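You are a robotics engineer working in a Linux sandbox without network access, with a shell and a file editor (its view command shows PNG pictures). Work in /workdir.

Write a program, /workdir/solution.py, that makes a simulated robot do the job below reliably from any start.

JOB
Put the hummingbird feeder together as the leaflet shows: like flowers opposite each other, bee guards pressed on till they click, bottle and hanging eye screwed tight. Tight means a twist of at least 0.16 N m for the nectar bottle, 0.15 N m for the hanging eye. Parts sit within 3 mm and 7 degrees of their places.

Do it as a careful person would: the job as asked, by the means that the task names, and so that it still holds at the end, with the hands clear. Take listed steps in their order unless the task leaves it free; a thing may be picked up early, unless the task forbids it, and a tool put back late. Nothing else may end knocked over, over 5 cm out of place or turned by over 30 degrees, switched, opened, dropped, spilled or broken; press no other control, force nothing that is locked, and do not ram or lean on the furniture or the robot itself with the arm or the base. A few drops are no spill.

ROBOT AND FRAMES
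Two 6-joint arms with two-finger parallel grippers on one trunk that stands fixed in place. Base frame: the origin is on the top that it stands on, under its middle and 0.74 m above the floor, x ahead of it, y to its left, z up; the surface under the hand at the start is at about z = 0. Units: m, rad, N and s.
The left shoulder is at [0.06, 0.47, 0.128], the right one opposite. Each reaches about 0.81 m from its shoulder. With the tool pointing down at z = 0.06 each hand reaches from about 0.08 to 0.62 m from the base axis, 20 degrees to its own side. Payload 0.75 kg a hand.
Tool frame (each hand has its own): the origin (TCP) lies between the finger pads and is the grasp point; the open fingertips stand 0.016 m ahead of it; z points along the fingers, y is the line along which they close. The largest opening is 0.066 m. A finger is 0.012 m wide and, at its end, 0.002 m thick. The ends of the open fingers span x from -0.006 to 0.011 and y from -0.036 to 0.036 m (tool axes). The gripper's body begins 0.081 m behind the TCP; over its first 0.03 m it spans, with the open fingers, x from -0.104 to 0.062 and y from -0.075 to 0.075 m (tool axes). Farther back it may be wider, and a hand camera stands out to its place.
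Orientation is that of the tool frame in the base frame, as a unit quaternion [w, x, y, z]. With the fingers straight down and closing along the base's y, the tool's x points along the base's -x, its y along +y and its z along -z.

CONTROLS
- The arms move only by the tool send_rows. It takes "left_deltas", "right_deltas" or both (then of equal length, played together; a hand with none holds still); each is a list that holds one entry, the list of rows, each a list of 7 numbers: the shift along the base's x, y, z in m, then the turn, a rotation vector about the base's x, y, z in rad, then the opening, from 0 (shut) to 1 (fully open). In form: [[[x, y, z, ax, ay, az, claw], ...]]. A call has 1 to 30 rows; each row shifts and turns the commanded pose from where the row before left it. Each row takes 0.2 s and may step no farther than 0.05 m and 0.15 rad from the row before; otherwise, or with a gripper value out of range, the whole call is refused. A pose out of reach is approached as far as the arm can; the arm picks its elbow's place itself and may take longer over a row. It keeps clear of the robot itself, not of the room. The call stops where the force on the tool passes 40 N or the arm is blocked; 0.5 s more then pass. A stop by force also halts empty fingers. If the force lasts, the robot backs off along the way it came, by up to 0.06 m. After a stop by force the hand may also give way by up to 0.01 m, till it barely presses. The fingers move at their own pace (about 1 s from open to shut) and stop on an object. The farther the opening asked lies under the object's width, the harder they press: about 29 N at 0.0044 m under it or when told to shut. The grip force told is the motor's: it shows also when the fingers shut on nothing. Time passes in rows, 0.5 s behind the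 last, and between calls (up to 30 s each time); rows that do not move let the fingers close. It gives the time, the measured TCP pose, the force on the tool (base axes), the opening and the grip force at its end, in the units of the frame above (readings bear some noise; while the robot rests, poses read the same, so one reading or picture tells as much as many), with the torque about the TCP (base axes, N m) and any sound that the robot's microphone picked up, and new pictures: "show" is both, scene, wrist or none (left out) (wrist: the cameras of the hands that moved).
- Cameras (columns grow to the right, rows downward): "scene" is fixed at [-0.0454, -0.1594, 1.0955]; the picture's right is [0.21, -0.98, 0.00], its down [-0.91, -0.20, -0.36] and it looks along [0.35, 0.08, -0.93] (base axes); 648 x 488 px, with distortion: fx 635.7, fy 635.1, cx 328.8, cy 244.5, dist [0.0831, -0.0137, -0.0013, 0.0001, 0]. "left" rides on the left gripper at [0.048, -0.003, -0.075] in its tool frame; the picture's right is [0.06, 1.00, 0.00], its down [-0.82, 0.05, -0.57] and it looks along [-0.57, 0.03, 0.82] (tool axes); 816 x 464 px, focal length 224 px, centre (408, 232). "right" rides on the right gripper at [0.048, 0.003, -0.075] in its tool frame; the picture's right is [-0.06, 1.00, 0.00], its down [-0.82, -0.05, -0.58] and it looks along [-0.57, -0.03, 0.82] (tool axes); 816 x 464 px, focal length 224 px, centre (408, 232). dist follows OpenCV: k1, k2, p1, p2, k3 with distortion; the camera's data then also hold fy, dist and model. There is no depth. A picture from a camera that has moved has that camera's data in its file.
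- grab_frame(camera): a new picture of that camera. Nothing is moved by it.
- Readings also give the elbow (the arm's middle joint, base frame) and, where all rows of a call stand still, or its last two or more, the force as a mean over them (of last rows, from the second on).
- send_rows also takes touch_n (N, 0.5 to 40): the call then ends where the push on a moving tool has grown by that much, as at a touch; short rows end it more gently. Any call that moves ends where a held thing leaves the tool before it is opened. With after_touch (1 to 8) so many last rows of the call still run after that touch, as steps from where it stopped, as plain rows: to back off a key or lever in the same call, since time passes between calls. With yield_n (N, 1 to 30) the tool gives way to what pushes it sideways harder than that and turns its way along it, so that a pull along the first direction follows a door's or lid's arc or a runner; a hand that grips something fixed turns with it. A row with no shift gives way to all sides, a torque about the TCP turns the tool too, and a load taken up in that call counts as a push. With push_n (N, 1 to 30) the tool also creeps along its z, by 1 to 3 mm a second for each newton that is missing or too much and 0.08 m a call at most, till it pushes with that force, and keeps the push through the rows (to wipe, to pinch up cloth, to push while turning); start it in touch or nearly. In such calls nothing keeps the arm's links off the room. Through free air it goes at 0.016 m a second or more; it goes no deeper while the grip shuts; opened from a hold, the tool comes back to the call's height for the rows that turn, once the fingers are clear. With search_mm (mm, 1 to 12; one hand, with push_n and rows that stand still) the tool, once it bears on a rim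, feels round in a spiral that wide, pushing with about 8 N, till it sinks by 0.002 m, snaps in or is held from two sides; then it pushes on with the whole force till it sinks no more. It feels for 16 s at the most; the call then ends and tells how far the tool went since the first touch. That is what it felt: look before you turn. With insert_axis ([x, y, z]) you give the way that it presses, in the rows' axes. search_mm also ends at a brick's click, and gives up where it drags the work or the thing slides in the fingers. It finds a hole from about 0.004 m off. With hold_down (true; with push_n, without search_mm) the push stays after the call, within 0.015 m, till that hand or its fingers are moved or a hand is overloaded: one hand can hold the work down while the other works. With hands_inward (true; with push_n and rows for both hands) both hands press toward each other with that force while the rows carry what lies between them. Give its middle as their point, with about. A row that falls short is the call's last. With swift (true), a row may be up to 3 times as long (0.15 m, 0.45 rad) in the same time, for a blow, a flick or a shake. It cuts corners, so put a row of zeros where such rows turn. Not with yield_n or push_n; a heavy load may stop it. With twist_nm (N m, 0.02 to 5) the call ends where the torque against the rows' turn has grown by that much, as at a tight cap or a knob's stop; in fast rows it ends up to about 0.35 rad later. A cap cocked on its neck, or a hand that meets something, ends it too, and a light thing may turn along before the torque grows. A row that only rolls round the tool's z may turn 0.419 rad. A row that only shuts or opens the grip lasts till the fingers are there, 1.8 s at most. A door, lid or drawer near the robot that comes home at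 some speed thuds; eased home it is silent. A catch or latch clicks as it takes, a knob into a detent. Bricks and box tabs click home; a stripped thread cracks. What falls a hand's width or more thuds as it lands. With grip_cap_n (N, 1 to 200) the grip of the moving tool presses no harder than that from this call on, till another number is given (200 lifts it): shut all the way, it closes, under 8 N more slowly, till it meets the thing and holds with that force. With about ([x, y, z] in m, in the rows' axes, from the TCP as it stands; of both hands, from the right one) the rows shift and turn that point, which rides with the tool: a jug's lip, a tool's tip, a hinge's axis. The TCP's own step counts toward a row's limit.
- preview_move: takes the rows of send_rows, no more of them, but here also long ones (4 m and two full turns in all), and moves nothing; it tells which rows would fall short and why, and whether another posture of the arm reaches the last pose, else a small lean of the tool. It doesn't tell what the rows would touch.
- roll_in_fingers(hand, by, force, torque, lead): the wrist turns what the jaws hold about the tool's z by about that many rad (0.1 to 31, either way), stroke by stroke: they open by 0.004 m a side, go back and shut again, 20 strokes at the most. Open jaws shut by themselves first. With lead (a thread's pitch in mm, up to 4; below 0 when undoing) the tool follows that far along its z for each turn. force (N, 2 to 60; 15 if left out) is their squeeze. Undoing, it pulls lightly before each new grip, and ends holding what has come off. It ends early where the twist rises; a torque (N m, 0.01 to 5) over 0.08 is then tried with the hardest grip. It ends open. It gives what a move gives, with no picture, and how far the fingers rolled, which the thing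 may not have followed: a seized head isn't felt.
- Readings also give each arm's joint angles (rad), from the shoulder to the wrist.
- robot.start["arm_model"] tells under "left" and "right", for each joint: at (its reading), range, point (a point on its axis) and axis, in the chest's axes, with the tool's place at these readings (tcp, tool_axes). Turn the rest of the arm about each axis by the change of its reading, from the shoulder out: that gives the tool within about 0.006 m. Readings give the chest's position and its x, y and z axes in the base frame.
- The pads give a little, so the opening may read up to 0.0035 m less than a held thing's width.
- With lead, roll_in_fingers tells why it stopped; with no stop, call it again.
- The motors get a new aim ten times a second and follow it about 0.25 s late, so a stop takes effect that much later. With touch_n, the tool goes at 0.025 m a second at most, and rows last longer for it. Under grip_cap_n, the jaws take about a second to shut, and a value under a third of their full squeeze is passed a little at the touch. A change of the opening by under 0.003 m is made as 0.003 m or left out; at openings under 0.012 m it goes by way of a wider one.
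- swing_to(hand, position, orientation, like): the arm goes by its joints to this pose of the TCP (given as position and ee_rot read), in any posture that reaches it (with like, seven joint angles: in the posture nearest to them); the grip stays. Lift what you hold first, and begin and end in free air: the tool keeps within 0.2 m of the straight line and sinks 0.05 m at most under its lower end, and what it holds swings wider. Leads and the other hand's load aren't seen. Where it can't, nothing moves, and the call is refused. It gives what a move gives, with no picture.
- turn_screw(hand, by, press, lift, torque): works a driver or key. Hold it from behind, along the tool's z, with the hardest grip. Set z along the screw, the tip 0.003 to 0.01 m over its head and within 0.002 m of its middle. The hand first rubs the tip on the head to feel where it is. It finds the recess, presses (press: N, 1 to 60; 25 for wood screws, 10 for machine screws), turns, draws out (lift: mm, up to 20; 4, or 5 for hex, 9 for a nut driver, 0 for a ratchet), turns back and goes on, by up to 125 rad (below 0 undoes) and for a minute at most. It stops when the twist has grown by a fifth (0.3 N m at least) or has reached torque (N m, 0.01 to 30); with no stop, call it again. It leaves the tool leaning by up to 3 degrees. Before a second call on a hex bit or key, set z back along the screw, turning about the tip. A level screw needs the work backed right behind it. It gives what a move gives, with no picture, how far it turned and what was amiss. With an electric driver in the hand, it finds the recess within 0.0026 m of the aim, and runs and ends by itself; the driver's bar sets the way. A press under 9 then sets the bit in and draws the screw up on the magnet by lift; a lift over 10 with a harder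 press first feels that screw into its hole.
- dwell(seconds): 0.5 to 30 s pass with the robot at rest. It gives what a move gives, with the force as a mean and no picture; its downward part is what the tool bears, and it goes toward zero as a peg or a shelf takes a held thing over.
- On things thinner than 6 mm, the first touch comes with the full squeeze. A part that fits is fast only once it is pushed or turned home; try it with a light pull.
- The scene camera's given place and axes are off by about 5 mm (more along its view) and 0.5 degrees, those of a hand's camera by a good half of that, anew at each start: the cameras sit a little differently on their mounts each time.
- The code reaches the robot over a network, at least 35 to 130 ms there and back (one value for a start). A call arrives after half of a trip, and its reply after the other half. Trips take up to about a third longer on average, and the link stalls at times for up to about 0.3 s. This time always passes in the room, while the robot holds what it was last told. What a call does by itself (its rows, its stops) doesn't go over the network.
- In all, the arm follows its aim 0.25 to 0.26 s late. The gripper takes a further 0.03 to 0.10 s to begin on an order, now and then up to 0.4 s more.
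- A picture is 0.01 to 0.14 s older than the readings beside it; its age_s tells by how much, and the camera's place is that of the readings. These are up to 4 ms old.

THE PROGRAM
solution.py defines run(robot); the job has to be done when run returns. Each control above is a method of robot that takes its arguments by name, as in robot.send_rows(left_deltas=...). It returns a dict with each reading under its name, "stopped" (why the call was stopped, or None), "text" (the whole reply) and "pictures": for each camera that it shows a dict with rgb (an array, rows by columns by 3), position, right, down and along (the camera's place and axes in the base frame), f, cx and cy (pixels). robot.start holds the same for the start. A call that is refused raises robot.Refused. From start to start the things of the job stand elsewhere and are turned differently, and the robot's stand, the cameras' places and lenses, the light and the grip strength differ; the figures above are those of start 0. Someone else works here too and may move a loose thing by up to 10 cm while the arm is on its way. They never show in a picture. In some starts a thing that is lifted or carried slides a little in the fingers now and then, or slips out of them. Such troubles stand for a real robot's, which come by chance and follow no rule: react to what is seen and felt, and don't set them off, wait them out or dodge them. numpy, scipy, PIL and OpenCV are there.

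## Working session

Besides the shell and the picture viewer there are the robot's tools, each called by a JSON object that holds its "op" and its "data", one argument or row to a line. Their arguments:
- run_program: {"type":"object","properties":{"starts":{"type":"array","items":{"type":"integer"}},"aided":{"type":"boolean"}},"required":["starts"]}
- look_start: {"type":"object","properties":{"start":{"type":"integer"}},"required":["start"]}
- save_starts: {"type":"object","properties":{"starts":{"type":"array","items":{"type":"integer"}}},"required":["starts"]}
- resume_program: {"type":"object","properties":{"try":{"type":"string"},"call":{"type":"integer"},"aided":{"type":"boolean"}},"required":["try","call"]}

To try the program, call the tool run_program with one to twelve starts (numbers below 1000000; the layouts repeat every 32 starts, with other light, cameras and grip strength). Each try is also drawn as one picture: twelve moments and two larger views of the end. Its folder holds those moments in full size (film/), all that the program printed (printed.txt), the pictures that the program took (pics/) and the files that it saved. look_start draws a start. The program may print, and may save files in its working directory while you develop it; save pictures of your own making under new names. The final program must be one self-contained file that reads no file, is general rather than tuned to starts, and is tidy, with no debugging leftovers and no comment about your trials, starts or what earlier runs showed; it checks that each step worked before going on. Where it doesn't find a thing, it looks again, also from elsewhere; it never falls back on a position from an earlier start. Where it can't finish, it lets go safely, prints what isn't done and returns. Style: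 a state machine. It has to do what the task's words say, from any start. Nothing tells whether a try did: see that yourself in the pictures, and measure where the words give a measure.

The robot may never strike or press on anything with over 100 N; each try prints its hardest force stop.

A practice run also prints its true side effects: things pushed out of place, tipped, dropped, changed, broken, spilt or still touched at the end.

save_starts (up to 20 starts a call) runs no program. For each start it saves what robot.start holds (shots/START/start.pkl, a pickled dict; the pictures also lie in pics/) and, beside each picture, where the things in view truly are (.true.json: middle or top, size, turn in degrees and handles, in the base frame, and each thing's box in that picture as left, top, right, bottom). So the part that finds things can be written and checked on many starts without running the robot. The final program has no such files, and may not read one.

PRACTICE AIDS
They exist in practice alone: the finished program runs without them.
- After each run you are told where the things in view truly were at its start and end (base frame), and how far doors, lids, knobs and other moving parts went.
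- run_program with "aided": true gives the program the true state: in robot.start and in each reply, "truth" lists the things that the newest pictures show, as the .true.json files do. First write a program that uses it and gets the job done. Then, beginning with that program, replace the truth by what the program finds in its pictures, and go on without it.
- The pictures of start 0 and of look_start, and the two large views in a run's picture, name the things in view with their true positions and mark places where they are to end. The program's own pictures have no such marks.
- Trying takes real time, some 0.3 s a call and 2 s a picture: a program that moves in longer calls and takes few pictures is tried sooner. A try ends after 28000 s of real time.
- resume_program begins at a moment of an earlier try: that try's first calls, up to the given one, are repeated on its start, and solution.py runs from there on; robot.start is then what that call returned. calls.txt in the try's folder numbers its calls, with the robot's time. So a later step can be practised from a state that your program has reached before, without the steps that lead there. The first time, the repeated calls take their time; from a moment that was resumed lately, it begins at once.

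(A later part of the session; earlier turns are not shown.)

```bash
cd /workdir; cat src/45_finding.py src/50_calibration.py
```

```text
# ------------------------------------------------------------------ finding

TABLE_X, TABLE_Y = (-0.07, 0.68), (-0.57, 0.57)
ON_TABLE = [0.01, 0.01, 0.001, 0.005, 0.005, 0.2]
HIGH_UP = [0.01, 0.01, 0.005, 0.005, 0.005, 0.2]
WIDE = (16, 10, 6, 4, 3, 2)
SPINS = every(240)


def table_grid(step, z):
    return np.stack(np.meshgrid(np.arange(*TABLE_X, step), np.arange(*TABLE_Y, step), [z], indexing="ij"), -1)[:, :, 0]


def spread(points, count):
    """So many of the points, as far apart as may be."""
    chosen, apart = [0], np.linalg.norm(points - points[0], axis=1)
    while len(chosen) < min(count, len(points)):
        chosen.append(int(np.argmax(apart)))
        apart = np.minimum(apart, np.linalg.norm(points - points[chosen[-1]], axis=1))
    return chosen


class Pattern:
    """Points that show a part's colour when it rests in one way, and points around it that do not."""

    def __init__(self, kind, axes, yaws, step, solids=None, lift=0.0):
        self.pose = shifted(kind.resting(np.zeros(2), axes), UP * lift)
        self.kind, self.yaws, self.step, self.colour = kind, yaws, step * MM, kind.shape_at(self.pose).colour
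        solids = [carry(self.pose, solid) for solid in solids or kind.shape_at(self.pose).solids]
        inside = np.vstack([solid.mean(axis=0) * (1 - share) + solid * share for solid in solids for share in (0.45, 0.8)])
        self.inside = inside[spread(inside, 40)]
        plan = np.zeros((300, 300), np.uint8)
        for solid in solids:
            cv2.fillConvexPoly(plan, cv2.convexHull(np.round(solid[:, 1::-1] / MM + 150).astype(np.int32)), 1)
        away = cv2.distanceTransform(1 - plan, cv2.DIST_L2, 5) - 4 - 0.25 * np.ptp(inside[:, 2]) / MM
        around = (np.argwhere((away > 0) & (away < 2)) - 150) * MM
        self.around = np.c_[around, np.full(len(around), inside[:, 2].mean())][spread(around, 32)]

    def proposals(self, view, count=5):
        """The poses at which the picture best matches the pattern."""
        like = likeness(self.colour, view.rgb)
        anchor = self.inside[np.argmin(np.linalg.norm(self.inside - self.inside.mean(axis=0), axis=1))]
        cells = table_grid(self.step, anchor[2]).reshape(-1, 3)
        values, seen = view.read(like, cells)
        cells = cells[seen & (values > 0.4)]
        cells = cells[::1 + len(cells) * len(self.yaws) // 40000]
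        if not len(cells):
            return []
        places = np.array([cells - about_z(yaw) @ anchor for yaw in self.yaws])
        scores = 0.0
        for sign, points in ((1, self.inside), (-1, self.around)):
            values, seen = view.read(like, places[:, :, None] + np.array([points @ about_z(yaw).T for yaw in self.yaws])[:, None])
            scores = scores + sign * np.sum(values * seen, axis=-1) / (seen.sum(axis=-1) + 1.0) - 9.0 * (seen.mean(axis=-1) < 0.4)
        poses = []
        while len(poses) < count and scores.max() > 0.35:
            k, cell = np.unravel_index(np.argmax(scores), scores.shape)
            poses.append(on_table(*places[k, cell, :2], self.yaws[k]) @ self.pose)
            scores[np.linalg.norm(places - places[k, cell], axis=-1) < 1.5 * self.kind.radius] = 0
        return poses


UPRIGHT, LYING = np.eye(3), about_y(math.pi / 2)
HOLDER_FLOOR = 0.005
BASE_PATTERN = Pattern(FEEDER_BASE, UPRIGHT, [0.0], 5, BASE.solids[:2])
PATTERNS = [Pattern(PERCH_RING, UPRIGHT, every(32), 4),
            Pattern(NECTAR_BOTTLE, LYING, every(24) / 2, 6, GLASS[1:]),
            Pattern(NECTAR_BOTTLE, UPRIGHT, [0.0], 3, CAP.solids[:1], HOLDER_FLOOR),
            Pattern(ANT_MOAT, UPRIGHT, [0.0], 3),
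            Pattern(PINK_FLOWER, UPRIGHT, every(5) / 5, 2),
            Pattern(WHITE_FLOWER, UPRIGHT, every(5) / 5, 2),
            Pattern(BEE_GUARD, UPRIGHT, [0.0], 2),
            Pattern(HANGING_EYE, about_y(math.radians(104)) @ about_z(math.pi / 2), every(24), 2),
            Pattern(HANGING_EYE, UPRIGHT, every(12) / 2, 2)]


def around_axis(view, image, pose, points):
    """An image's mean at points of a part, for every turn of SPINS about its axis, and whether all were seen."""
    values, seen = view.read(image, carry(pose, np.array([points @ about_z(spin).T for spin in SPINS])))
    return np.sum(values * seen, axis=1) / np.maximum(seen.sum(axis=1), 1), seen.all(axis=1)


def spun_to_spouts(view, pose, flowers):
    """The base's pose turned so that the spouts' bores, and the flowers that are on, lie where the picture has them."""
    light, scores = np.log(view.rgb.max(axis=-1) + 15), 0.0
    for spout in SPOUTS:
        (bore, seen), (rim, whole) = (around_axis(view, light, pose, circle(r, SPOUT_TOP, spout, 8)) for r in (0.0006, 0.003))
        scores += np.clip(rim - bore, -0.1, 0.6) * seen * whole
    for flower in flowers:
        petals = carry(flower.seat, circle(0.012, 0.012, count=20))
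        scores += 2 * around_axis(view, likeness(flower.shape.colour, view.rgb), pose, petals)[0]
    return pose @ frame(axes=about_z(SPINS[np.argmax(scores)]))


def spun_to_spokes(view, pose):
    spokes = np.vstack([circle(radius, 0.004, count=8) for radius in (0.084, 0.087, 0.09)])
    scores = around_axis(view, 1 - likeness("wood", view.rgb), pose, spokes)[0]
    return pose @ frame(axes=about_z(wrap(SPINS[np.argmax(scores)], math.pi / 4)))


def fit_resting(view, kind, guess):
    """Fits a part that rests on the table: its place and heading."""
    shape = kind.shape_at(guess)
    found = fit(view, shape, guess, HIGH_UP if shape is CAP else ON_TABLE, WIDE)
    if kind is PERCH_RING:
        found = fit(view, RING, spun_to_spokes(view, found.pose), ON_TABLE, (4, 3, 2))
    spin = turn_of(found.pose[:3, :3] @ guess[:3, :3].T)[2]
    found.pose = frame([*found.pose[:2, 3], guess[2, 3]], about_z(spin) @ guess[:3, :3])
    return found


def sightings(view, kind):
    """Fits of this kind of part wherever a picture seems to show one."""
    guesses = [pose for pattern in PATTERNS if pattern.kind is kind for pose in pattern.proposals(view)]
    guesses += [kind.resting(carry(pose, kind.middle), about_z(math.pi) @ pose[:3, :3])
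                for pose in guesses if kind.shape_at(pose) is WHOLE_BOTTLE]
    return [found for found in (fit_resting(view, kind, guess) for guess in guesses) if found.good(0.4, 10)]


def support(views, part):
    """How far the pictures that should show a part bear it out, and the part as the best of them has it."""
    total, best = 0.0, (0.0, part.pose)
    for view in views:
        seen = view.read(view.hidden, carry(part.pose, part.kind.hull))[1].mean()
        if seen > 0.4:
            found = fit_resting(view, part.kind, part.pose)
            steep = unit(view.camera[:3, 3] - part.pose[:3, 3])[2]
            total += (found.agreement - 0.4) * seen * steep ** 2
            best = max(best, (found.agreement ** 2 * seen * steep, found.pose), key=lambda option: option[0])
    return total, Part(part.kind, best[1])


def find_parts(views, kind, count, room):
    """Up to so many parts of a kind that the pictures agree on."""
    candidates, parts = [], []
    for found in sorted((found for view in views for found in sightings(view, kind)), key=lambda found: -found.merit):
        part = Part(kind, found.pose)
        if room.margin(part.place[None])[0] > min(kind.radius / 2, 0.012) and not any(
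                norm(part.place - other.place) < 0.006 and part.pose[:3, 2] @ other.pose[:3, 2] > 0.9 for other in candidates):
            candidates.append(part)
    for score, part in sorted((support(views, part) for part in candidates[:8 * count + 12]), key=lambda option: -option[0]):
        if score > 0.1 and len(parts) < count and all(norm(part.place - other.place) > kind.radius + 0.01 for other in parts):
            parts.append(part)
    return parts


def mosaic(views, z, feature):
    """A feature of the pictures, seen from above at this height and averaged over them, and where any saw it."""
    grid = table_grid(2 * MM, z)
    readings = [view.read(feature(view.rgb), grid) for view in views]
    count = sum(seen.astype(float) for _, seen in readings)
    return grid, sum(values * seen for values, seen in readings) / np.maximum(count, 1), count > 0


def find_leaflet(views):
    """The middle of the leaflet's foot, with its x pointing behind it."""
    grid, white, seen = mosaic(views, 0.0, lambda rgb: likeness("white", rgb))
    evidence, best = (white - 0.4) * seen, (NEVER, None)
    cells = np.stack(np.mgrid[-50:51, -135:136], axis=-1) * 2 * MM
    for yaw in np.radians(np.arange(-12, 13, 2)):
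        behind, aside = np.moveaxis(cells @ about_z(yaw)[:2, :2], -1, 0)
        kernel = np.where((behind > 0) & (np.abs(aside) < 0.21), 1.0, -1.0) * (np.abs(behind) < 0.03) * (np.abs(aside) < 0.26)
        score = cv2.filter2D(evidence, -1, kernel, borderType=cv2.BORDER_CONSTANT)
        cell = np.unravel_index(np.argmax(score), score.shape)
        best = max(best, (score[cell], on_table(*grid[cell][:2], yaw)), key=lambda option: option[0])
    return best[1]


def find_holder(views):
    """The bottle holder shows as a light ring of the table's colour with shade inside and outside of it."""
    grid, light, seen = mosaic(views, 0.017, lambda rgb: np.log(rgb.max(axis=-1) + 15) * likeness("wood", rgb))

    def at(radius, angle):
        return np.roll(light, np.round(-radius / 2 * about_z(angle)[:2, 0]).astype(int), axis=(0, 1))

    ridge = [np.clip(at(23, angle) - np.maximum(at(16, angle), at(30, angle)), -0.15, 0.15) for angle in every(32)]
    score = np.mean(ridge, axis=0) * cv2.erode(seen.astype(np.uint8), np.ones((31, 31), np.uint8), borderValue=0)
    return grid[np.unravel_index(np.argmax(score), score.shape)][:2]


# -------------------------------------------------------------- calibration

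class Calibration:
    """Finds an arm's joint zeros and its camera's seat from pictures of the base and of the fingers."""

    DOUBT = np.array([0.04] * 6 + [0.003] * 3 + [0.006] * 3)

    def __init__(self, arm):
        self.arm, self.seat = arm, arm.seat
        self.sightings, self.pictures, self.tips = [], [], None
        self.errors = np.zeros(12)

    def stations(self, base, chance, count=8):
        """Poses of the hand that show the base, with the joints as different as may be."""
        arm, poses = self.arm, []
        for _ in range(4000):
            yaw = heading(base[:3, 3] - arm.shoulder) + chance.uniform(-2.8, 2.8)
            axes = turn([*chance.uniform(-0.65, 0.65, 2), 0.0]) @ hand_axes(yaw)
            aside = about_z(yaw)[:, 0] * chance.uniform(0.02, 0.05)
            pose = frame(base[:3, 3] + UP * 0.04 - axes[:, 2] * chance.uniform(0.09, 0.16) + aside, axes)
            if len(poses) < 80 and arm.ease(pose) > 0.15 and arm.room.gap(arm.outline(pose)) > 0.03:
                poses.append(pose)
        if len(poses) < count:
            raise Trouble(f"the {arm.side} arm cannot get near the base")
        joints = np.array([arm.joints_for(pose) for pose in poses]) * [1, 2, 2, 1.5, 1.5, 0.5]
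        return [poses[k] for k in sorted(spread(joints, count), key=lambda k: joints[k, 5])]

    def add(self, view, found):
        weight = np.linalg.cholesky(np.linalg.inv(found.spread + np.diag([0.0003 ** 2] * 3 + [0.003 ** 2] * 3))).T
        self.sightings.append((self.arm.joints, inverse(view.camera) @ found.pose, weight))
        self.pictures.append(view.rgb)
        self.last_view = view

    def measure_fingers(self):
        """The fingers stay put in all pictures while the table behind them changes."""
        view = copy.copy(self.last_view)
        view.rgb, view.camera = np.mean(self.pictures, axis=0), self.seat
        view.hidden = np.zeros_like(view.hidden)
        view = view.without(finger_roots(self.arm.width), np.eye(4), 8)
        found = fit(view, Shape("dark", fingers(self.arm.width)), np.eye(4), [0.003] * 3 + [1e-5] * 3, (14, 10, 6, 4, 2, 2))
        if found.good(0.5):
            self.tips = -found.pose[:3, 3], np.linalg.cholesky(np.linalg.inv(found.spread[:3, :3] + np.eye(3) * 0.0005 ** 2)).T

    def seat_with(self, errors):
        return frame(self.seat[:3, 3] + errors[6:9], turn(errors[9:12]) @ self.seat[:3, :3])

    def seen_at(self, errors, sighting):
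        return self.arm.forward(sighting[0] + errors[:6]) @ self.seat_with(errors) @ sighting[1]

    def attempt(self, groups):
        """The best errors if the base stood still during each group of sightings, their misfit, and its last place."""
        def misses(x):
            result = [x[:12] / self.DOUBT]
            if self.tips:
                result.append(self.tips[1] @ (x[6:9] + np.cross(x[9:12], [0, 0, 0.008] - self.seat[:3, 3]) - self.tips[0]))
            for group, place in zip(groups, x[12:].reshape(-1, 3)):
                for sighting in group:
                    off = inverse(on_table(*place)) @ self.seen_at(x, sighting)
                    result.append(sighting[2] @ np.r_[off[:3, 3], wrap_spin(off[:3, :3], 4)])
            return np.concatenate(result)

        firsts = [self.seen_at(self.errors, group[0]) for group in groups]
        start = np.concatenate([self.errors] + [[*pose[:2, 3], heading(pose[:3, 0])] for pose in firsts])
        best = least_squares(misses, start, x_scale=np.r_[self.DOUBT, [0.01] * 3 * len(groups)], loss="soft_l1", f_scale=3)
        return best.x[:12], 2 * best.cost / len(best.fun), on_table(*best.x[-3:])

    def solve(self):
        """Updates the arm; gives the misfit (about 1 if all agrees) and where the base stands."""
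        seen = self.sightings
        best = self.attempt([seen])
        if best[1] > 3 and len(seen) > 1:
            best = min([best] + [self.attempt([seen[:k], seen[k:]]) for k in range(1, len(seen))], key=lambda a: a[1])
        self.errors = best[0]
        self.arm.zero, self.arm.seat = self.errors[:6], self.seat_with(self.errors)
        return best[1:]


def reconcile(places):
    """Turns both arms' waist zeros so that they agree on the base, given where each has it; gives its pose."""
    def swung(arm, angle):
        return frame(arm.shoulder, about_z(angle)) @ frame(-arm.shoulder) @ places[arm]

    def misses(angles):
        off = inverse(swung(arms[0], angles[0])) @ swung(arms[1], angles[1])
        return np.r_[off[:2, 3] / 0.001, wrap_spin(off[:3, :3], 4)[2] / 0.01, angles / 0.04]

    arms = list(places)
    angles = least_squares(misses, np.zeros(2), x_scale=0.01).x
    for arm, angle in zip(arms, angles):
        arm.zero[0] += arm.sense * angle
    return swung(arms[1], angles[1])
```

```bash
cd /workdir; cat src/55_scene.py
```

```text
# -------------------------------------------------------------------- scene

LOOKOUTS = [(0.25, -0.41, -70), (0.43, -0.36, 0), (0.27, -0.27, 0), (0.39, -0.13, 0), (0.22, -0.07, 70), (0.16, -0.22, 170)]
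FIXTURE_SOLIDS = [lathe([(radius, z) for z in np.linspace(0, min(top, 0.3), 8)], (x, y), 16) for x, y, radius, top in FIXTURES]
ANYHOW = [0.02, 0.02, 0.02, 0.05, 0.05, 0.05]
SWINGS = np.radians([12, -12, 24, -24, 36, -36, 50, -50])
NEARLY = [0.004, 0.004, 0.001, 0.005, 0.005, 0.04]


class Scene:
    """What is known of the parts, and the arms that look at them."""

    def __init__(self, robot):
        self.link, self.room, self.chance = Link(robot), Room(), np.random.default_rng(0)
        self.left, self.right = self.arms = [Arm(self.link, self.room, side) for side in ("left", "right")]
        self.base, self.parts, self.tours = Part(FEEDER_BASE, np.eye(4)), [], 0

    def loose(self, *kinds):
        return [part for part in self.parts if part.kind in kinds and part.seat is None]

    def mounted(self, *kinds):
        return [part for part in self.base.riders if part.kind in kinds]

    def note(self, part, pose):
        part.pose = pose
        self.room.things[part] = part.kind.cylinders(pose)
        for rider in part.riders:
            self.note(rider, pose @ rider.seat)

    def mount(self, part, seat):
        if part.seat is None:
            self.base.riders.append(part)
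        part.seat = seat
        self.note(part, self.base.pose @ seat)

    def lift(self, part):
        for lifted in part.whole:
            self.room.things.pop(lifted, None)

    def use(self, arm):
        """Sends the other arm home."""
        other = self.left if arm is self.right else self.right
        if norm((other.pose - other.home)[:3, 3]) > 0.08:
            other.travel(other.home)

    def tour(self):
        """Pictures of the whole table, each time from somewhat different places."""
        shots = []
        for arm in self.arms:
            self.use(arm)
            arm.opening = FULL_OPENING
            for lookout in LOOKOUTS:
                x, y, yaw = lookout + self.chance.uniform(-1, 1, 3) * [0.025, 0.025, 30] * (self.tours > 0)
                poses = (frame([x, y * arm.sense, z], hand_axes(math.radians(yaw) * arm.sense)) for z in (0.22, 0.25, 0.28))
                pose = next((p for p in poses if arm.ease(p) > 0.02 and self.room.gap(arm.outline(p)) > 0.03), None)
                if pose is not None:
                    arm.travel(pose)
                    shots.append(arm.shoot())
        self.tours += 1
        return shots

    def overlook(self, place):
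        """A picture from right above a place, in a list; it is empty if no camera gets there."""
        options = [(arm, frame([*place, z], hand_axes(yaw, pitch)) @ frame(-arm.seat[:3, 3]))
                   for pitch in (0.0, 0.3, 0.6) for z in (0.26, 0.32) for arm in self.arms[::-1] for yaw in every(12)]
        for arm, pose in options:
            if arm.ease(pose) > 0.1 and self.room.gap(arm.outline(pose)) > 0.03:
                self.use(arm)
                arm.travel(pose)
                return [arm.shoot()]
        return []

    def overlook_all(self):
        """Pictures from above the things that may hide others."""
        places = [tall.place for tall in [self.base] + self.loose(NECTAR_BOTTLE, ANT_MOAT)] + [self.room.things["holder"][0][:2]]
        return [shot for place in places for shot in self.overlook(place)]

    def missing(self, *kinds):
        return sum(kind.count for kind in kinds) - len(self.loose(*kinds) + self.mounted(*kinds))

    def fit_base(self, view, guess, doubt=NEARLY, reaches=(10, 6, 4, 3, 2)):
        """Fits the base where the parts on it leave it in view."""
        def solids(*kinds):
            return [carry(part.seat, part.kind.skin) for part in self.mounted(*kinds)]

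        view = view.without(solids(PINK_FLOWER, WHITE_FLOWER), guess, 4, STEMS)
        view = view.without(solids(BEE_GUARD, NECTAR_BOTTLE, ANT_MOAT, HANGING_EYE), guess, 4)
        return fit(view, RINGED_BASE if self.mounted(PERCH_RING) else BASE, guess, doubt, reaches)

    def find_base(self, view, doubt):
        """The best fit of the base anywhere in a picture, however it is turned."""
        best = Fit(self.base.pose)
        for guess in [self.base.pose] + BASE_PATTERN.proposals(view, 2):
            rough = fit(view, ROUND_BASE, guess, doubt, (25, 16, 10, 6, 4))
            if rough.points:
                guess = spun_to_spouts(view, rough.pose, self.mounted(PINK_FLOWER, WHITE_FLOWER))
                best = max(best, self.fit_base(view, guess, doubt, (6, 4, 3, 2)), key=lambda found: found.merit)
        return best

    def place_base(self, views, doubt):
        best = max((self.find_base(view, doubt) for view in views), key=lambda found: found.agreement * found.merit)
        if not best.good(0.45, 60):
            raise Trouble("the base is not to be seen")
        self.note(self.base, levelled(best.pose))

    def calibrate(self, arm):
        """Calibrates an arm on the base; gives the first pose from which it saw it well."""
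        self.use(arm)
        calibration, posts = Calibration(arm), []
        for pose in calibration.stations(self.base.pose, self.chance):
            arm.travel(pose)
            view = arm.look()
            found = self.find_base(view, ANYHOW)
            if found.good(0.55, 100):
                calibration.add(view, found)
                self.note(self.base, calibration.solve()[1])
                posts.append((found.merit, pose))
        if len(posts) >= 6:
            calibration.measure_fingers()
            misfit, place = calibration.solve()
            if misfit < 3:
                arm.calibrated = True
                self.note(self.base, place)
                return max(posts, key=lambda post: post[0])[1]
        arm.zero, arm.seat = np.zeros(6), calibration.seat
        raise Trouble(f"the {arm.side} arm's pictures of the base do not agree")

    def calibrate_both(self):
        """Calibrates the arms, then makes them agree on the base once it has stood still for both."""
        x, y = self.base.place
        self.room.things["unseen"] = [(x, y, 0.5, 0.06)] + [(*spot[:2], 0.06, 0.15) for spot in circle(0.25, 0.0, (x, y), 14)]
        posts, places = {}, {}
        for arm in self.arms:
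            posts[arm], places[arm] = self.calibrate(arm), self.base.pose
        for arm in self.arms * 2:
            self.use(arm)
            arm.travel(posts[arm])
            self.place_base([arm.look()], ANYHOW)
            if norm((self.base.pose - places[arm])[:2, 3]) < 0.004:
                break
            places[arm] = self.base.pose
        self.note(self.base, reconcile(places))
        del self.room.things["unseen"]

    def survey(self, views):
        """Finds the leaflet, the base, the loose parts and the bottle holder."""
        if "holder" not in self.room.things:
            self.room.put_leaflet(find_leaflet(views))
        views = [view.without([LEAFLET], self.room.panel, 4).without(FIXTURE_SOLIDS, np.eye(4)) for view in views]
        self.place_base(views, ON_TABLE)
        for part in self.loose(*LOOSE_KINDS):
            self.lift(part)
        self.parts = []
        for part in self.base.whole:
            views = [view.without([part.kind.skin], part.pose) for view in views]
        holder = self.room.things.pop("holder", None)
        for kind in LOOSE_KINDS:
            doubtful = [part for part in self.mounted(kind) if not part.fast]
            count = kind.count - len(self.mounted(kind)) + len(doubtful)
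            for part in find_parts(views, kind, count, self.room) if count else ():
                self.parts.append(part)
                self.note(part, part.pose)
                views = [view.without(kind.lying_shape.solids, part.pose) for view in views]
            if len(self.loose(kind) + self.mounted(kind)) > kind.count:
                self.base.riders.remove(doubtful[-1])
                self.lift(doubtful[-1])
        self.put_holder(holder[0][:2] if holder else None, views)

    def put_holder(self, place, views):
        """The holder is under a bottle that stands at first; while no bottle is seen, one is allowed for in it."""
        standing = [bottle for bottle in self.loose(NECTAR_BOTTLE) if bottle.upright]
        if place is None:
            place = standing[0].place if standing else find_holder(views)
        self.room.things["holder"] = [(*place, 0.04, 0.15 if self.missing(NECTAR_BOTTLE) else 0.017)]
        for bottle in standing:
            self.note(bottle, frame([*bottle.place, HOLDER_FLOOR * (norm(bottle.place - place) < 0.02)]))

    def sight(self, arm, part):
        """Looks at a part on the table and notes where it is."""
        view = arm.look()
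        found = self.fit_base(view, part.pose, ON_TABLE, WIDE) if part is self.base else fit_resting(view, part.kind, part.pose)
        if not found.good(0.35):
            raise Trouble(f"the {part.kind.name} is not where it was")
        self.note(part, levelled(found.pose) if part is self.base else found.pose)

    def in_hand(self, arm, part, held, view):
        """A part's pose in the hand, as the picture shows it; a small part may have swung about the pads."""
        def fitted(swing):
            guess = arm.pose @ frame(part.grip.pad, about_y(swing)) @ frame(-part.grip.pad) @ held
            return fit(view, shape, guess, doubt, (8, 4, 3, 2), arm.pose[:3, :3])

        doubt = [0.002, 0.001, 0.002, 0.04 if part.kind is PERCH_RING else 0.01, 0.04, 0.03]
        shape = BOTTLE if part.shape is CAP else part.shape
        found = self.fit_base(view, arm.pose @ held) if part is self.base else fitted(0.0)
        if part is not self.base and not found.good(0.6):
            other = max(map(fitted, SWINGS), key=lambda option: option.agreement)
            found = other if other.good(max(found.agreement + 0.2, 0.6)) else found
        return inverse(arm.pose) @ found.pose if found.good(0.35) else held
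```

```bash
cd /workdir; cat src/60_handling.py
```

```text
# ----------------------------------------------------------------- handling

SMALL_LEANS = np.radians([0, 12, -12, 24, -24, 36, -36, 48, -48])
RIGHTING_LEANS = np.radians([sign * lean for lean in range(45, 96, 5) for sign in (1, -1)])
LYING_LEANS = np.radians([sign * lean for lean in range(50, 131, 10) for sign in (1, -1)])
MOST_COMFORT = 2.0
WORK_AREA = np.array([[x, y] for x in np.arange(0.08, 0.52, 0.015) for y in np.arange(-0.42, 0.3, 0.015)])


def backed(hand, distance):
    return hand @ frame(-UP * distance)


class Move:
    """A way to take a part with one arm and to bring it to a goal; held is the part's pose in the hand."""

    def __init__(self, score, arm, part, grasp, goal):
        self.score, self.arm, self.part, self.grasp, self.goal = score, arm, part, grasp, goal
        self.grip, self.held = part.grip, None

    @property
    def overlap(self):
        """How far the hand must back off to have its fingertips clear of the part."""
        skin = carry(inverse(self.grasp), np.vstack([self.part.kind.skin, self.part.hull]))
        return TIP[2] - skin[np.hypot(skin[:, 0], skin[:, 1]) < 0.035, 2].min() + 0.012

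    @property
    def gripped(self):
        return -0.0045 < self.arm.width - self.grip.width < 0.003

    def hand_for(self, spot):
        """The hand, turned as planned, that has the held part's foot at this spot."""
        return frame(spot, (self.goal @ self.grasp)[:3, :3]) @ frame(-self.held[:3, 3])


class Handling:
    """Plans and makes the moves of single parts."""

    def __init__(self, scene):
        self.scene, self.room, self.carrying = scene, scene.room, None

    def comfort(self, arm, hand, opening, without):
        """How well a pose of the hand suits the arm's joints and the room."""
        ease = arm.ease(hand)
        if ease >= 0.03:
            ease = min(ease, arm.ease(shifted(hand, UP * 0.03)), arm.ease(backed(hand, 0.04)))
        if ease < 0.03:
            return NEVER
        body = np.vstack([arm.body(hand), arm.body(backed(hand, 0.04))])
        pads = carry(hand, np.vstack(mirrored(FINGER, opening)))
        gap = min(self.room.gap(np.vstack([body, pads]), [*without, "table"]), body[:, 2].min(), 10 * pads[:, 2].min())
        return NEVER if gap < 0.003 else min(ease / 0.5, 1.0) + min(gap / 0.012, 1.0)

    def pick(self, arm, part, pose, lean):
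        """The score of the best grasp with this lean of a part at this pose, and that grasp."""
        options = [(NEVER, None)]
        for grasp in part.grip.grasps(pose, lean):
            hand = pose @ grasp
            low = carry(hand, np.vstack(mirrored(FINGER, part.grip.opening)))[:, 2].min()
            hand = shifted(hand, UP * max(0.0, 0.0015 - low))
            options.append((self.comfort(arm, hand, part.grip.opening, part.whole), inverse(pose) @ hand))
        return max(options, key=lambda option: option[0])

    def plan(self, part, arms, leans, goals, without=()):
        """The best move to one of goals(grasp), pairs of a bonus and a pose; None if there is none."""
        best = Move(NEVER, None, part, None, None)
        for arm in arms:
            for lean in leans:
                taking, grasp = self.pick(arm, part, part.pose, lean)
                for bonus, goal in sorted(goals(grasp), key=lambda option: -option[0]) if taking > NEVER else ():
                    score = taking + bonus - 2 * part.upright * abs(lean)
                    if score + MOST_COMFORT < best.score:
                        break
                    score += self.comfort(arm, goal @ grasp, part.grip.width + 0.008, [*part.whole, *without])
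                    if score > best.score:
                        best = Move(score, arm, part, grasp, goal)
        return best if best.arm else None

    def handy_spots(self, part, count):
        """The best free places for a part, with their bonus: near the base, where the right hand works well."""
        right, base = self.scene.right, self.scene.base
        room = self.room.margin(WORK_AREA, [part]) - part.kind.radius - 0.012
        ranked = sorted(((25 * min(free, 0.05) - 12 * max(abs(right.distance(place) - 0.35) - 0.09, 0.0)
                          - 2 * norm(place - base.place) - norm(place - part.place), place)
                         for place, free in zip(WORK_AREA, room) if free > 0.008), key=lambda spot: -spot[0])
        spots = []
        for bonus, place in ranked:
            if len(spots) < count and all(norm(place - other) > 0.045 for _, other in spots):
                spots.append((bonus, place))
        return spots

    def righting(self, part):
        """The best move that stands a lying part up, letting it tip the last few degrees if its foot is wide."""
        spots = self.handy_spots(part, 8)

        def goals(grasp):
            back = unit(np.cross(UP, grasp[:3, 2]))
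            return [(bonus - 3 * short, part.kind.resting(place, about_z(yaw) @ turn(back * short)))
                    for short in np.arange(0, part.kind.slack + 0.001, 0.07) for bonus, place in spots for yaw in every(18)]

        return self.plan(part, self.scene.arms, RIGHTING_LEANS, goals)

    def shifting(self, part):
        """The best move to a handier place; a lying part is to lie so that the right hand can stand it up."""
        goals = []
        for bonus, place in self.handy_spots(part, 50 if part.upright else 20):
            for yaw in every(12):
                goal = part.kind.resting(place, about_z(yaw) @ part.pose[:3, :3])
                if not part.upright:
                    chance = max(self.pick(self.scene.right, part, goal, lean)[0] for lean in np.radians([55, -55]))
                    goals.append((bonus + max(chance, -3.0), goal))
                elif norm(place - part.place) > 0.03:
                    goals.append((bonus, goal))
        return self.plan(part, self.scene.arms, SMALL_LEANS if part.upright else LYING_LEANS, lambda grasp: goals)

    def apart(self, part, place):
        """How far a part is from a place on the table."""
        return min(norm(place - disc[:2]) - disc[2] for disc in self.room.things[part])

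    def prepare(self, part):
        """Stands a part up or brings it to a handier place, or else moves a neighbour that keeps the hands from it."""
        near = [other for other in self.scene.loose(*LOOSE_KINDS) if other is not part and self.apart(other, part.place) < 0.08]
        near.sort(key=lambda other: self.apart(other, part.place))
        move = (None if part.upright else self.righting(part)) or self.shifting(part) or self.clearing(near, part.place, 0.08)
        if move is None:
            raise Trouble(f"neither hand can take the {part.kind.name}")
        self.set_down(move)

    def clearing(self, parts, place, radius):
        """A move that takes one of the parts out of a circle on the table."""
        self.room.things["reserved"] = [(*place, radius, -1.0)]
        moves = (part.kind is HANGING_EYE and not part.upright and self.righting(part) or self.shifting(part) for part in parts)
        move = next(filter(None, moves), None)
        del self.room.things["reserved"]
        return move

    def stage(self, arm, reach):
        """One move towards having the base within an arm's reach, with room for the ring; False if that is so."""
        base, riders = self.scene.base, self.scene.base.whole
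        movable = [part for part in self.scene.loose(*LOOSE_KINDS) if part.kind is not PERCH_RING]
        needed, now = PERCH_RING.radius + 0.002, arm.distance(base.place)

        def in_the_way(place, spare):
            return [part for part in movable if self.apart(part, place) < needed + spare]

        def cost(place):
            far = arm.distance(place) - reach + 0.01
            crowd = len(in_the_way(place, 0.012)) + 0.3 * len(in_the_way(place, 0.03))
            crowd += any(part.kind is NECTAR_BOTTLE for part in in_the_way(place, 0.04))
            return crowd + 5 * norm(place - base.place) + 6 * abs(far + 0.04) + (far > -0.01) * (4 + 40 * far)

        if now < reach and (riders[1:] or self.room.margin(base.place[None], riders + movable)[0] > needed):
            move, place, blocking = None, base.place, [] if riders[1:] else in_the_way(base.place, 0.0)
            if not blocking:
                return False
        else:
            spots = [(-cost(place), place) for place, free in zip(WORK_AREA, self.room.margin(WORK_AREA, riders + movable))
                     if free > needed + 0.01 and norm(place) > 0.18 and 0.3 < arm.distance(place) < max(reach, now - 0.03)]
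            goals = [(bonus - 0.2 * abs(wrap(spin)), on_table(*place, heading(base.pose[:3, 0]) + spin))
                     for bonus, place in spots for spin in every(12)]
            move = self.plan(base, self.scene.arms, SMALL_LEANS, lambda grasp: goals, movable)
            place = move and move.goal[:2, 3]
            blocking = move and in_the_way(place, 0.012)
        move = self.clearing(blocking, place, needed) if blocking else move
        if move is None:
            raise Trouble("there is no place for the base")
        self.set_down(move)
        return True

    def seize(self, move):
        """Looks at the part till it stays put, and grips it."""
        arm, part, grip = move.arm, move.part, move.grip
        self.scene.use(arm)
        arm.opening, planned = grip.opening, part.place
        for look in range(5):
            hover = backed(part.pose @ move.grasp, move.overlap + (0.0 if look else 0.04))
            arm.travel(hover if arm.ease(hover) > 0 else backed(part.pose @ move.grasp, move.overlap))
            before = part.place
            self.scene.sight(arm, part)
            if norm(part.place - planned) > 0.025:
                raise Trouble(f"the {part.kind.name} has moved")
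            if look and norm(part.place - before) < 0.002:
                break
        hand = part.pose @ move.grasp
        back = -hand[:3, 2] * 0.008
        arm.settle(backed(hand, move.overlap - 0.008), 0.0015, 3, back)
        arm.glide(hand, 0.004)
        if norm(arm.pose[:3, 3] - hand[:3, 3]) > 0.003:
            arm.settle(hand, 0.002, 2, back)
        arm.grip(0.0, grip.force)
        held = inverse(arm.pose) @ part.pose
        move.held = shifted(held, [0.0, -carry(held @ move.grasp, grip.pad)[1], 0.0])
        self.check_grip(move)

    def take(self, move):
        self.seize(move)
        self.carrying, move.arm.load = move, carry(move.held, move.part.hull)
        self.scene.lift(move.part)
        move.arm.glide(shifted(move.arm.pose, UP * 0.025), 0.01)
        self.look_in_hand(move)

    def check_grip(self, move):
        if not move.gripped:
            raise Trouble(f"the fingers do not hold the {move.part.kind.name} rightly")

    def look_in_hand(self, move, tolerance=0.0):
        """Notes how the part sits in the fingers, if that has changed; gives the view without the part."""
        self.check_grip(move)
        view = move.arm.look()
        held = self.scene.in_hand(move.arm, move.part, move.held, view)
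        if norm((held - move.held)[:3, 3]) > tolerance:
            move.held = held
        return view.without(move.part.kind.lying_shape.solids, move.arm.pose @ held)

    def slipped(self, move):
        """Whether the held part has swung or slid in the fingers since the last look."""
        before = move.held
        self.look_in_hand(move, 0.0015)
        return angle_between(before[:3, 2], move.held[:3, 2]) > 0.15 or abs(move.held[2, 3] - before[2, 3]) > 0.003

    def let_go(self, move, pose, aside=None):
        """Opens a little, brushes aside if asked to, and backs off along the fingers."""
        arm = move.arm
        arm.grip(arm.width + 0.009)
        self.carrying, arm.load = None, arm.load[:0]
        self.scene.note(move.part, pose)
        if aside is not None:
            arm.glide(shifted(arm.pose, aside), 0.002)
        arm.glide(backed(arm.pose, move.overlap), 0.01)

    def set_down(self, move):
        self.take(move)
        self.lower(move)
        self.scene.sight(move.arm, move.part)

    def lower(self, move):
        """Sets the held part on the table at the move's goal."""
        arm = move.arm
        arm.travel(shifted(move.goal @ inverse(move.held), UP * 0.02))
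        self.look_in_hand(move)
        hand = move.goal @ inverse(move.held)
        arm.descend(hand, 0.004)
        pose = arm.pose @ move.held
        self.let_go(move, levelled(pose) if pose[2, 2] > 0.9 else pose)

    def free_hands(self):
        """Puts what is still held back where it was taken, opens both hands and takes them home."""
        move = self.carrying
        if move and move.gripped:
            try:
                move.arm.anchor()
                move.arm.glide(shifted(move.arm.pose, UP * 0.02), 0.01)
                move.goal = move.part.pose
                self.lower(move)
            except Trouble as trouble:
                print(f"While putting the {move.part.kind.name} back: {trouble}")
        self.carrying = None
        for arm in self.scene.arms:
            arm.anchor()
            arm.grip(arm.width + 0.012)
            arm.load = arm.load[:0]
            away = backed(arm.pose, 0.05)
            if self.room.gap(arm.outline(arm.pose)) < 0.03 and arm.ease(away) > 0:
                arm.glide(away, 0.01)
            arm.travel(arm.home)
```

```bash
cd /workdir; cat src/70_mounting.py src/80_machine.py
```

```text
# ----------------------------------------------------------------- mounting

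RING_SEAT, RING_RELEASE, FLOWER_SEAT, GUARD_REST, GUARD_SEAT, GUARD_HEIGHT = 0.011, 0.0295, 0.034, 0.048, 0.046, 0.0145
BOTTLE_SEAT = 0.034
MOAT_SEAT, STUD_END = BOTTLE_SEAT + CAP_TOP, BOTTLE_SEAT + STUD_TOP
EYE_SEAT = MOAT_SEAT + HUB_TOP
PROBES = np.array([[0, 0, 0], [0, 0, 0], [1, 0, 0], [-1, 0, 0], [0, 1, 0], [0, -1, 0]]) * 0.0013
ROLL_END = 2.7
Thread = collections.namedtuple("Thread", "seat pitch length period")
THREADS = {NECTAR_BOTTLE: Thread(BOTTLE_SEAT, 0.003, 26, 0.01), HANGING_EYE: Thread(EYE_SEAT, 0.0012, 45, math.pi)}
TIGHT = 0.33


class Mounting:
    """Puts the parts on the base. Each method makes one move and checks it."""

    def __init__(self, scene, handling):
        self.scene, self.handling, self.base, self.arm = scene, handling, scene.base, scene.right

    def plan(self, part, spots, leans=(0.0,), arms=None, spins=every(24)):
        """A move that brings the part to one of these spots on the base; one that is out of reach is brought nearer."""
        def bonus(hand, spot):
            """The camera is to face the base's middle; for a thread the wrist is to have room to roll on."""
            if part.kind in THREADS:
                return -0.5 * self.arm.joints_for(hand)[5] if self.arm.ease(hand) > 0 else NEVER
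            return 0.8 * unit(-self.base.pose[:2, :2] @ spot[:2]) @ hand[:2, 0]

        def goals(grasp):
            poses = [(self.base.pose @ frame(spot, about_z(spin)), spot) for spot in spots for spin in spins]
            return [(bonus(pose @ grasp, spot), pose) for pose, spot in poses]

        move = self.handling.plan(part, arms or [self.arm], leans, goals, self.base.whole) if part.upright else None
        if move is None:
            self.handling.prepare(part)
        return move

    def locate(self, view, spot, mark=None, origin=None):
        """Where the picture has a spot of the base; a mark is a shape close to the spot, at origin on the base."""
        pose = self.base.pose
        if not self.scene.mounted(NECTAR_BOTTLE):
            found = self.scene.fit_base(view, pose)
            if not found.good(0.45, 60):
                raise Trouble("the base is not where it was")
            pose = found.pose
            self.scene.note(self.base, levelled(pose))
        if mark:
            near = mark is SPOUT
            found = fit(view, mark, pose @ frame(origin), [0.001 if near else 0.005] * 2 + [0.0005] + [0.001] * 3,
                        (3, 2, 2) if near else WIDE)
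            if found.good(0.45, 12):
                return carry(found.pose, spot - origin)
            if not near:
                raise Trouble("the bottle's stud is not where it was")
        return carry(pose, spot)

    def insert(self, move, spot, entry, mark=None, origin=None, peek=0.0, hover=0.004):
        """Lines the held part up over a spot of the base and lowers it so far in; gives the spot as it was seen."""
        def off(target):
            return (arm.pose @ move.held)[:3, 3] - target

        arm = move.arm
        aside = -(move.goal @ move.grasp)[:3, 0] * peek
        for probe in PROBES:
            arm.travel(move.hand_for(carry(self.base.pose, spot) + UP * 0.02 + aside))
            for _ in range(1 if mark else 2):
                target = self.locate(self.handling.look_in_hand(move, 0.0015), spot, mark, origin) + probe
                if norm(off(target)[:2]) > 0.0007 or off(target)[2] > hover + 0.004:
                    arm.settle(move.hand_for(target + UP * hover), point=move.held[:3, 3])
            above = arm.pose
            arm.descend(shifted(above, -UP * (off(target)[2] + entry)), 0.002)
            inside = off(target)[2] < -0.55 * entry
            slipped = self.handling.slipped(move)
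            if inside and not slipped:
                return target
            arm.glide(shifted(above, UP * 0.01))
            if slipped:
                raise Trouble(f"the {move.part.kind.name} has slipped in the fingers")
        raise Trouble(f"the {move.part.kind.name} does not go in")

    def slip_on(self, move, spot, seat, **seeing):
        """Takes a part, slides it down over the pin that ends at the spot and lets it go on its seat."""
        self.handling.take(move)
        target = self.insert(move, spot, 0.007, **seeing)
        move.arm.descend(move.hand_for(target + UP * (seat + 0.001 - spot[2])), 0.003, 0.002)
        self.release(move, frame([*spot[:2], seat], levelled(inverse(self.base.pose) @ move.goal)[:3, :3]), True)

    def sits(self, arm, part):
        view = arm.look()
        found = fit(view, part.shape, part.pose, [0.001, 0.001, 0.004, 0.05, 0.05, 0.1], (8, 5, 3, 2))
        if part.kind is BEE_GUARD:
            return found.good(0.4) or view.share(part.shape, part.pose) > 0.3
        return found.good(0.42) and found.pose[2, 3] - part.pose[2, 3] < 0.004 and found.pose[2, 2] > math.cos(0.12)

    def release(self, move, seat, fast, aside=None):
        """Lets go of a part and checks that it sits there, if need be with a second look from higher up."""
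        arm, part = move.arm, move.part
        self.handling.let_go(move, self.base.pose @ seat, aside)
        self.scene.mount(part, seat)
        if not self.sits(arm, part):
            arm.glide(shifted(arm.pose, UP * 0.015), 0.01)
            if not self.sits(arm, part):
                raise Trouble(f"the {part.kind.name} does not sit on its place")
        part.fast = fast

    def hand_over(self, spot):
        """A pose with the fingertips at a spot of the base and the camera towards the base's middle."""
        top = carry(self.base.pose, spot)
        hands = [frame(top, hand_axes(yaw)) @ frame(-TIP) for yaw in every(24)]
        return max(hands, key=lambda hand: self.handling.comfort(self.arm, hand, 0.0, self.base.whole)
                   + unit(self.base.place - top[:2]) @ hand[:2, 0])

    def recheck(self, part):
        """Looks again at a part that did not seem to sit."""
        self.scene.use(self.arm)
        self.arm.opening = FULL_OPENING
        for height in (0.04, 0.07):
            self.arm.travel(self.hand_over(part.seat[:3, 3] + UP * (height + max(0.04 - part.seat[2, 3], 0.0))))
            if not self.scene.mounted(NECTAR_BOTTLE):
                self.locate(self.arm.look(), UP)
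            part.fast = self.sits(self.arm, part)
            if part.fast:
                return
        raise Trouble(f"the {part.kind.name} still does not sit on its place")

    def ring(self, ring):
        """The ring is let go just over the base's shoulder and brushed outwards, so that it cannot stay on it."""
        spot = UP * RING_RELEASE
        move = self.plan(ring, [spot], SMALL_LEANS[:7], self.scene.arms, every(8))
        if move:
            arm = move.arm
            self.handling.take(move)
            arm.travel(shifted(move.goal @ inverse(move.held), UP * 0.035))
            spin = inverse(levelled(self.base.pose)) @ move.goal
            for height in (0.015, 0.009):
                centre = self.locate(self.handling.look_in_hand(move), spot)
                hand = frame(centre, (self.base.pose @ spin)[:3, :3]) @ inverse(move.held)
                arm.settle(shifted(hand, UP * height), 0.001)
            arm.glide(hand, 0.002)
            self.release(move, frame(UP * RING_SEAT, spin[:3, :3]), True, 0.007 * unit((hand[:3, 3] - centre) * [1, 1, 0]))

    def flower(self, flower):
        """Like flowers go on opposite spouts."""
        taken = {round(heading(other.seat[:3, 3]) / (math.pi / 2) - 0.5) % 4: other.kind
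                 for other in self.scene.mounted(PINK_FLOWER, WHITE_FLOWER)}
        spouts = [k for k in range(4) if k not in taken and taken.get((k + 2) % 4, flower.kind) is flower.kind
                  and flower.kind not in (taken.get((k + 1) % 4), taken.get((k + 3) % 4))]
        move = self.plan(flower, [SPOUTS[k] + UP * SPOUT_TOP for k in spouts], SMALL_LEANS[:5])
        if move:
            self.slip_on(move, (inverse(self.base.pose) @ move.goal)[:3, 3], FLOWER_SEAT)

    def guard(self, guard):
        """A guard slides down its spout by itself once its mouth is over the tip."""
        spouts = [spout for spout in SPOUTS
                  if all(norm(other.seat[:2, 3] - spout[:2]) > 0.01 for other in self.scene.mounted(BEE_GUARD))]
        move = self.plan(guard, [spout + UP * SPOUT_TOP for spout in spouts], SMALL_LEANS[:5])
        if move:
            spot = (inverse(self.base.pose) @ move.goal)[:3, 3]
            clicks = self.scene.link.clicks
            self.handling.take(move)
            self.insert(move, spot, 0.006, SPOUT, spot * [1, 1, 0], 0.009)
            clicked = self.scene.link.clicks > clicks
            self.release(move, frame([*spot[:2], GUARD_SEAT if clicked else GUARD_REST]), clicked)

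    def press(self, guard):
        """Presses a guard with the shut fingertips, harder and harder, till it clicks."""
        arm, spot, clicks = self.arm, guard.seat[:3, 3] + UP * GUARD_HEIGHT, self.scene.link.clicks
        self.scene.use(arm)
        arm.opening = 0.0
        for probe in PROBES[1:5]:
            hand, top = self.hand_over(spot), carry(self.base.pose, spot)
            arm.travel(shifted(hand, UP * 0.015))
            arm.grip(0.0, 40)
            hand = shifted(hand, self.locate(arm.look(), spot) - top + 0.6 * probe)
            arm.settle(shifted(hand, UP * 0.003), 0.001)
            for push in (4, 10, 15, 20, 25, 29, 33):
                stopped = arm.bear(arm.solve(hand), push)
                guard.fast, sunk = self.scene.link.clicks > clicks, arm.pose[2, 3] < hand[2, 3] - 0.006
                if guard.fast or stopped or sunk:
                    break
            arm.anchor()
            arm.bear(arm.solve(hand), 0)
            arm.glide(shifted(hand, UP * 0.025))
            if guard.fast:
                guard.seat[2, 3] = GUARD_SEAT
                return
            if sunk:
                break
        raise Trouble("a bee guard has not clicked")

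    def bottle(self, bottle):
        spot = UP * COLLAR_TOP
        move = self.plan(bottle, [spot])
        if move:
            self.handling.take(move)
            self.insert(move, spot, 0.004, hover=0.006)
            self.screw(move)

    def moat(self, moat):
        spot = UP * STUD_END
        move = self.plan(moat, [spot])
        if move:
            self.slip_on(move, spot, MOAT_SEAT, mark=CAP, origin=UP * BOTTLE_SEAT, peek=0.032)

    def eye(self, eye):
        spot = UP * STUD_END
        move = self.plan(eye, [spot])
        if move:
            self.handling.take(move)
            self.insert(move, spot, 0.003, STUD, UP * BOTTLE_SEAT, 0.015)
            self.screw(move)

    def screw_again(self, part):
        """Takes a new grip on a part that is on its thread but not yet tight."""
        grasps = [grasp for grasp in part.grip.grasps(part.pose, 0.0) if self.arm.ease(part.pose @ grasp) > 0.05]
        if not grasps:
            raise Trouble(f"the {part.kind.name} is out of reach")
        move = Move(0.0, self.arm, part, min(grasps, key=lambda grasp: self.arm.solve(part.pose @ grasp)[5]), part.pose)
        self.handling.seize(move)
        self.screw(move)

    def screw(self, move):
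        """Turns the held part down its thread with the wrist, taking a new grip after each stroke, and tightens it."""
        arm, part, thread = self.arm, move.part, THREADS[move.part.kind]
        foot = (arm.pose @ move.held)[:3, 3]
        hand, travel, turned = frame([*foot[:2], 0.0], arm.pose[:3, :3]), max(foot[2] - thread.seat, 0.0), 0.0
        lowest, lead, tight = arm.pose[2, 3] - travel, thread.pitch / (2 * math.pi), False
        self.scene.note(self.base, on_table(*foot[:2], heading(self.base.pose[:3, 0])))

        def joints(height, roll):
            return np.r_[arm.solve(shifted(hand, UP * height))[:5], roll]

        while not tight and turned < 1.5 * thread.length:
            height, start = arm.pose[2, 3], arm.joints[5]
            arm.bear(joints(height, start), 9)
            stopped = arm.bear(joints(height - lead * (ROLL_END - start), ROLL_END), 9, twist_nm=0.1)
            arm.anchor()
            height, roll, self.handling.carrying = arm.pose[2, 3], arm.joints[5], None
            turned += max(roll - start, 0.5)
            self.scene.mount(part, frame(UP * thread.seat, levelled(inverse(self.base.pose) @ arm.pose @ move.held)[:3, :3]))
            if stopped or turned > thread.length:
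                tight = self.tighten(joints(height, roll))
            if not tight:
                roll = arm.joints[5]
                back = (roll + ROLL_END) % thread.period - ROLL_END if roll > -ROLL_END else roll
                self.regrip(move, joints(height, roll), joints(lowest + max(travel - lead * turned, 0.0), back))
        self.release(move, part.seat, tight)
        if not tight:
            raise Trouble(f"the {part.kind.name} is not screwed tight")

    def regrip(self, move, q, anew):
        self.arm.bear(q, 0)
        self.arm.grip(max(move.grip.opening, 0.046))
        self.arm.bear(anew, 0)
        self.arm.grip(0.0)
        self.handling.check_grip(move)

    def tighten(self, q):
        """Turns on till the wrist lags by the twist wanted, pressing so that the base does not turn along."""
        arm, tight = self.arm, False
        for push in (16, 21, 25):
            q[5] = arm.joints[5]
            arm.bear(q, push)
            for _ in range(8):
                q[5] += 0.012
                stopped = arm.bear(q, push)
                tight = (arm.aim[5] - arm.joints[5]) * STIFFNESS[5] > TIGHT
                if tight or stopped:
                    break
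            if tight or stopped:
                break
        arm.anchor()
        q[5] = arm.joints[5]
        arm.bear(q, 0)
        return tight


# ------------------------------------------------------------ state machine

State = enum.Enum("State", "CALIBRATE SURVEY RING FLOWERS GUARDS BOTTLE MOAT EYE FINISH RECOVER")
RING_REACH, WORK_REACH = 0.62, 0.47
MOST_TROUBLES, MOST_MOVES = 6, 40


class Job:
    """Each state makes one move and names the next state; any trouble leads to RECOVER and a new survey."""

    def __init__(self, robot):
        self.scene = Scene(robot)
        self.handling = Handling(self.scene)
        self.mounting = Mounting(self.scene, self.handling)
        self.visits, self.troubles, self.shots = collections.Counter(), collections.Counter(), None

    def run(self):
        state = State.CALIBRATE
        while state:
            self.visits[state] += 1
            try:
                state = getattr(self, state.name.lower())() if self.visits[state] <= MOST_MOVES else self.finish()
            except Trouble as trouble:
                print(f"{state.name}: {trouble}")
                self.troubles[state] += 1
                state = State.RECOVER if self.troubles[state] <= MOST_TROUBLES else self.finish()

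    def next_loose(self, *kinds):
        """The part of these kinds to take next, or None if all are on."""
        if len(self.scene.mounted(*kinds)) == sum(kind.count for kind in kinds):
            return None
        if not self.scene.loose(*kinds):
            raise Trouble(f"no loose {' or '.join(kind.name for kind in kinds)} is to be seen")
        return min(self.scene.loose(*kinds), key=lambda part: self.scene.right.distance(part.place))

    def advance(self, kinds, mount, fasten):
        """Makes one move towards having these parts on and fast; False if they are."""
        resting = [part for part in self.scene.mounted(*kinds) if not part.fast]
        part = resting[0] if resting else self.next_loose(*kinds)
        arm, reach = (self.scene.left, RING_REACH) if PERCH_RING in kinds else (self.scene.right, WORK_REACH)
        if part and not self.handling.stage(arm, reach):
            (fasten if resting else mount)(part)
        return part is not None

    def calibrate(self):
        self.shots = self.scene.tour()
        self.scene.place_base([shot.view() for shot in self.shots], ANYHOW)
        self.scene.calibrate_both()
        return State.SURVEY

    def survey(self):
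        shots, self.shots = self.shots or self.scene.tour(), None
        self.scene.survey([shot.view() for shot in shots])
        for further in (self.scene.overlook_all, self.scene.tour):
            if self.scene.missing(*LOOSE_KINDS):
                shots += further()
                self.scene.survey([shot.view() for shot in shots])
        return State.RING

    def ring(self):
        return State.RING if self.advance([PERCH_RING], self.mounting.ring, self.mounting.recheck) else State.FLOWERS

    def flowers(self):
        return State.FLOWERS if self.advance([PINK_FLOWER, WHITE_FLOWER], self.mounting.flower, self.mounting.recheck) else State.GUARDS

    def guards(self):
        return State.GUARDS if self.advance([BEE_GUARD], self.mounting.guard, self.mounting.press) else State.BOTTLE

    def bottle(self):
        return State.BOTTLE if self.advance([NECTAR_BOTTLE], self.mounting.bottle, self.mounting.screw_again) else State.MOAT

    def moat(self):
        return State.MOAT if self.advance([ANT_MOAT], self.mounting.moat, self.mounting.recheck) else State.EYE

    def eye(self):
        return State.EYE if self.advance([HANGING_EYE], self.mounting.eye, self.mounting.screw_again) else State.FINISH

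    def recover(self):
        self.handling.free_hands()
        return State.SURVEY if self.visits[State.SURVEY] else State.CALIBRATE

    def finish(self):
        try:
            self.handling.free_hands()
        except Trouble as trouble:
            print(f"The hands did not get home: {trouble}")
        left = [kind.name for kind in LOOSE_KINDS if sum(part.fast for part in self.scene.mounted(kind)) < kind.count]
        print(f"Not done: {', '.join(left)}." if left else "The feeder is put together.")


def run(robot):
    Job(robot).run()
```

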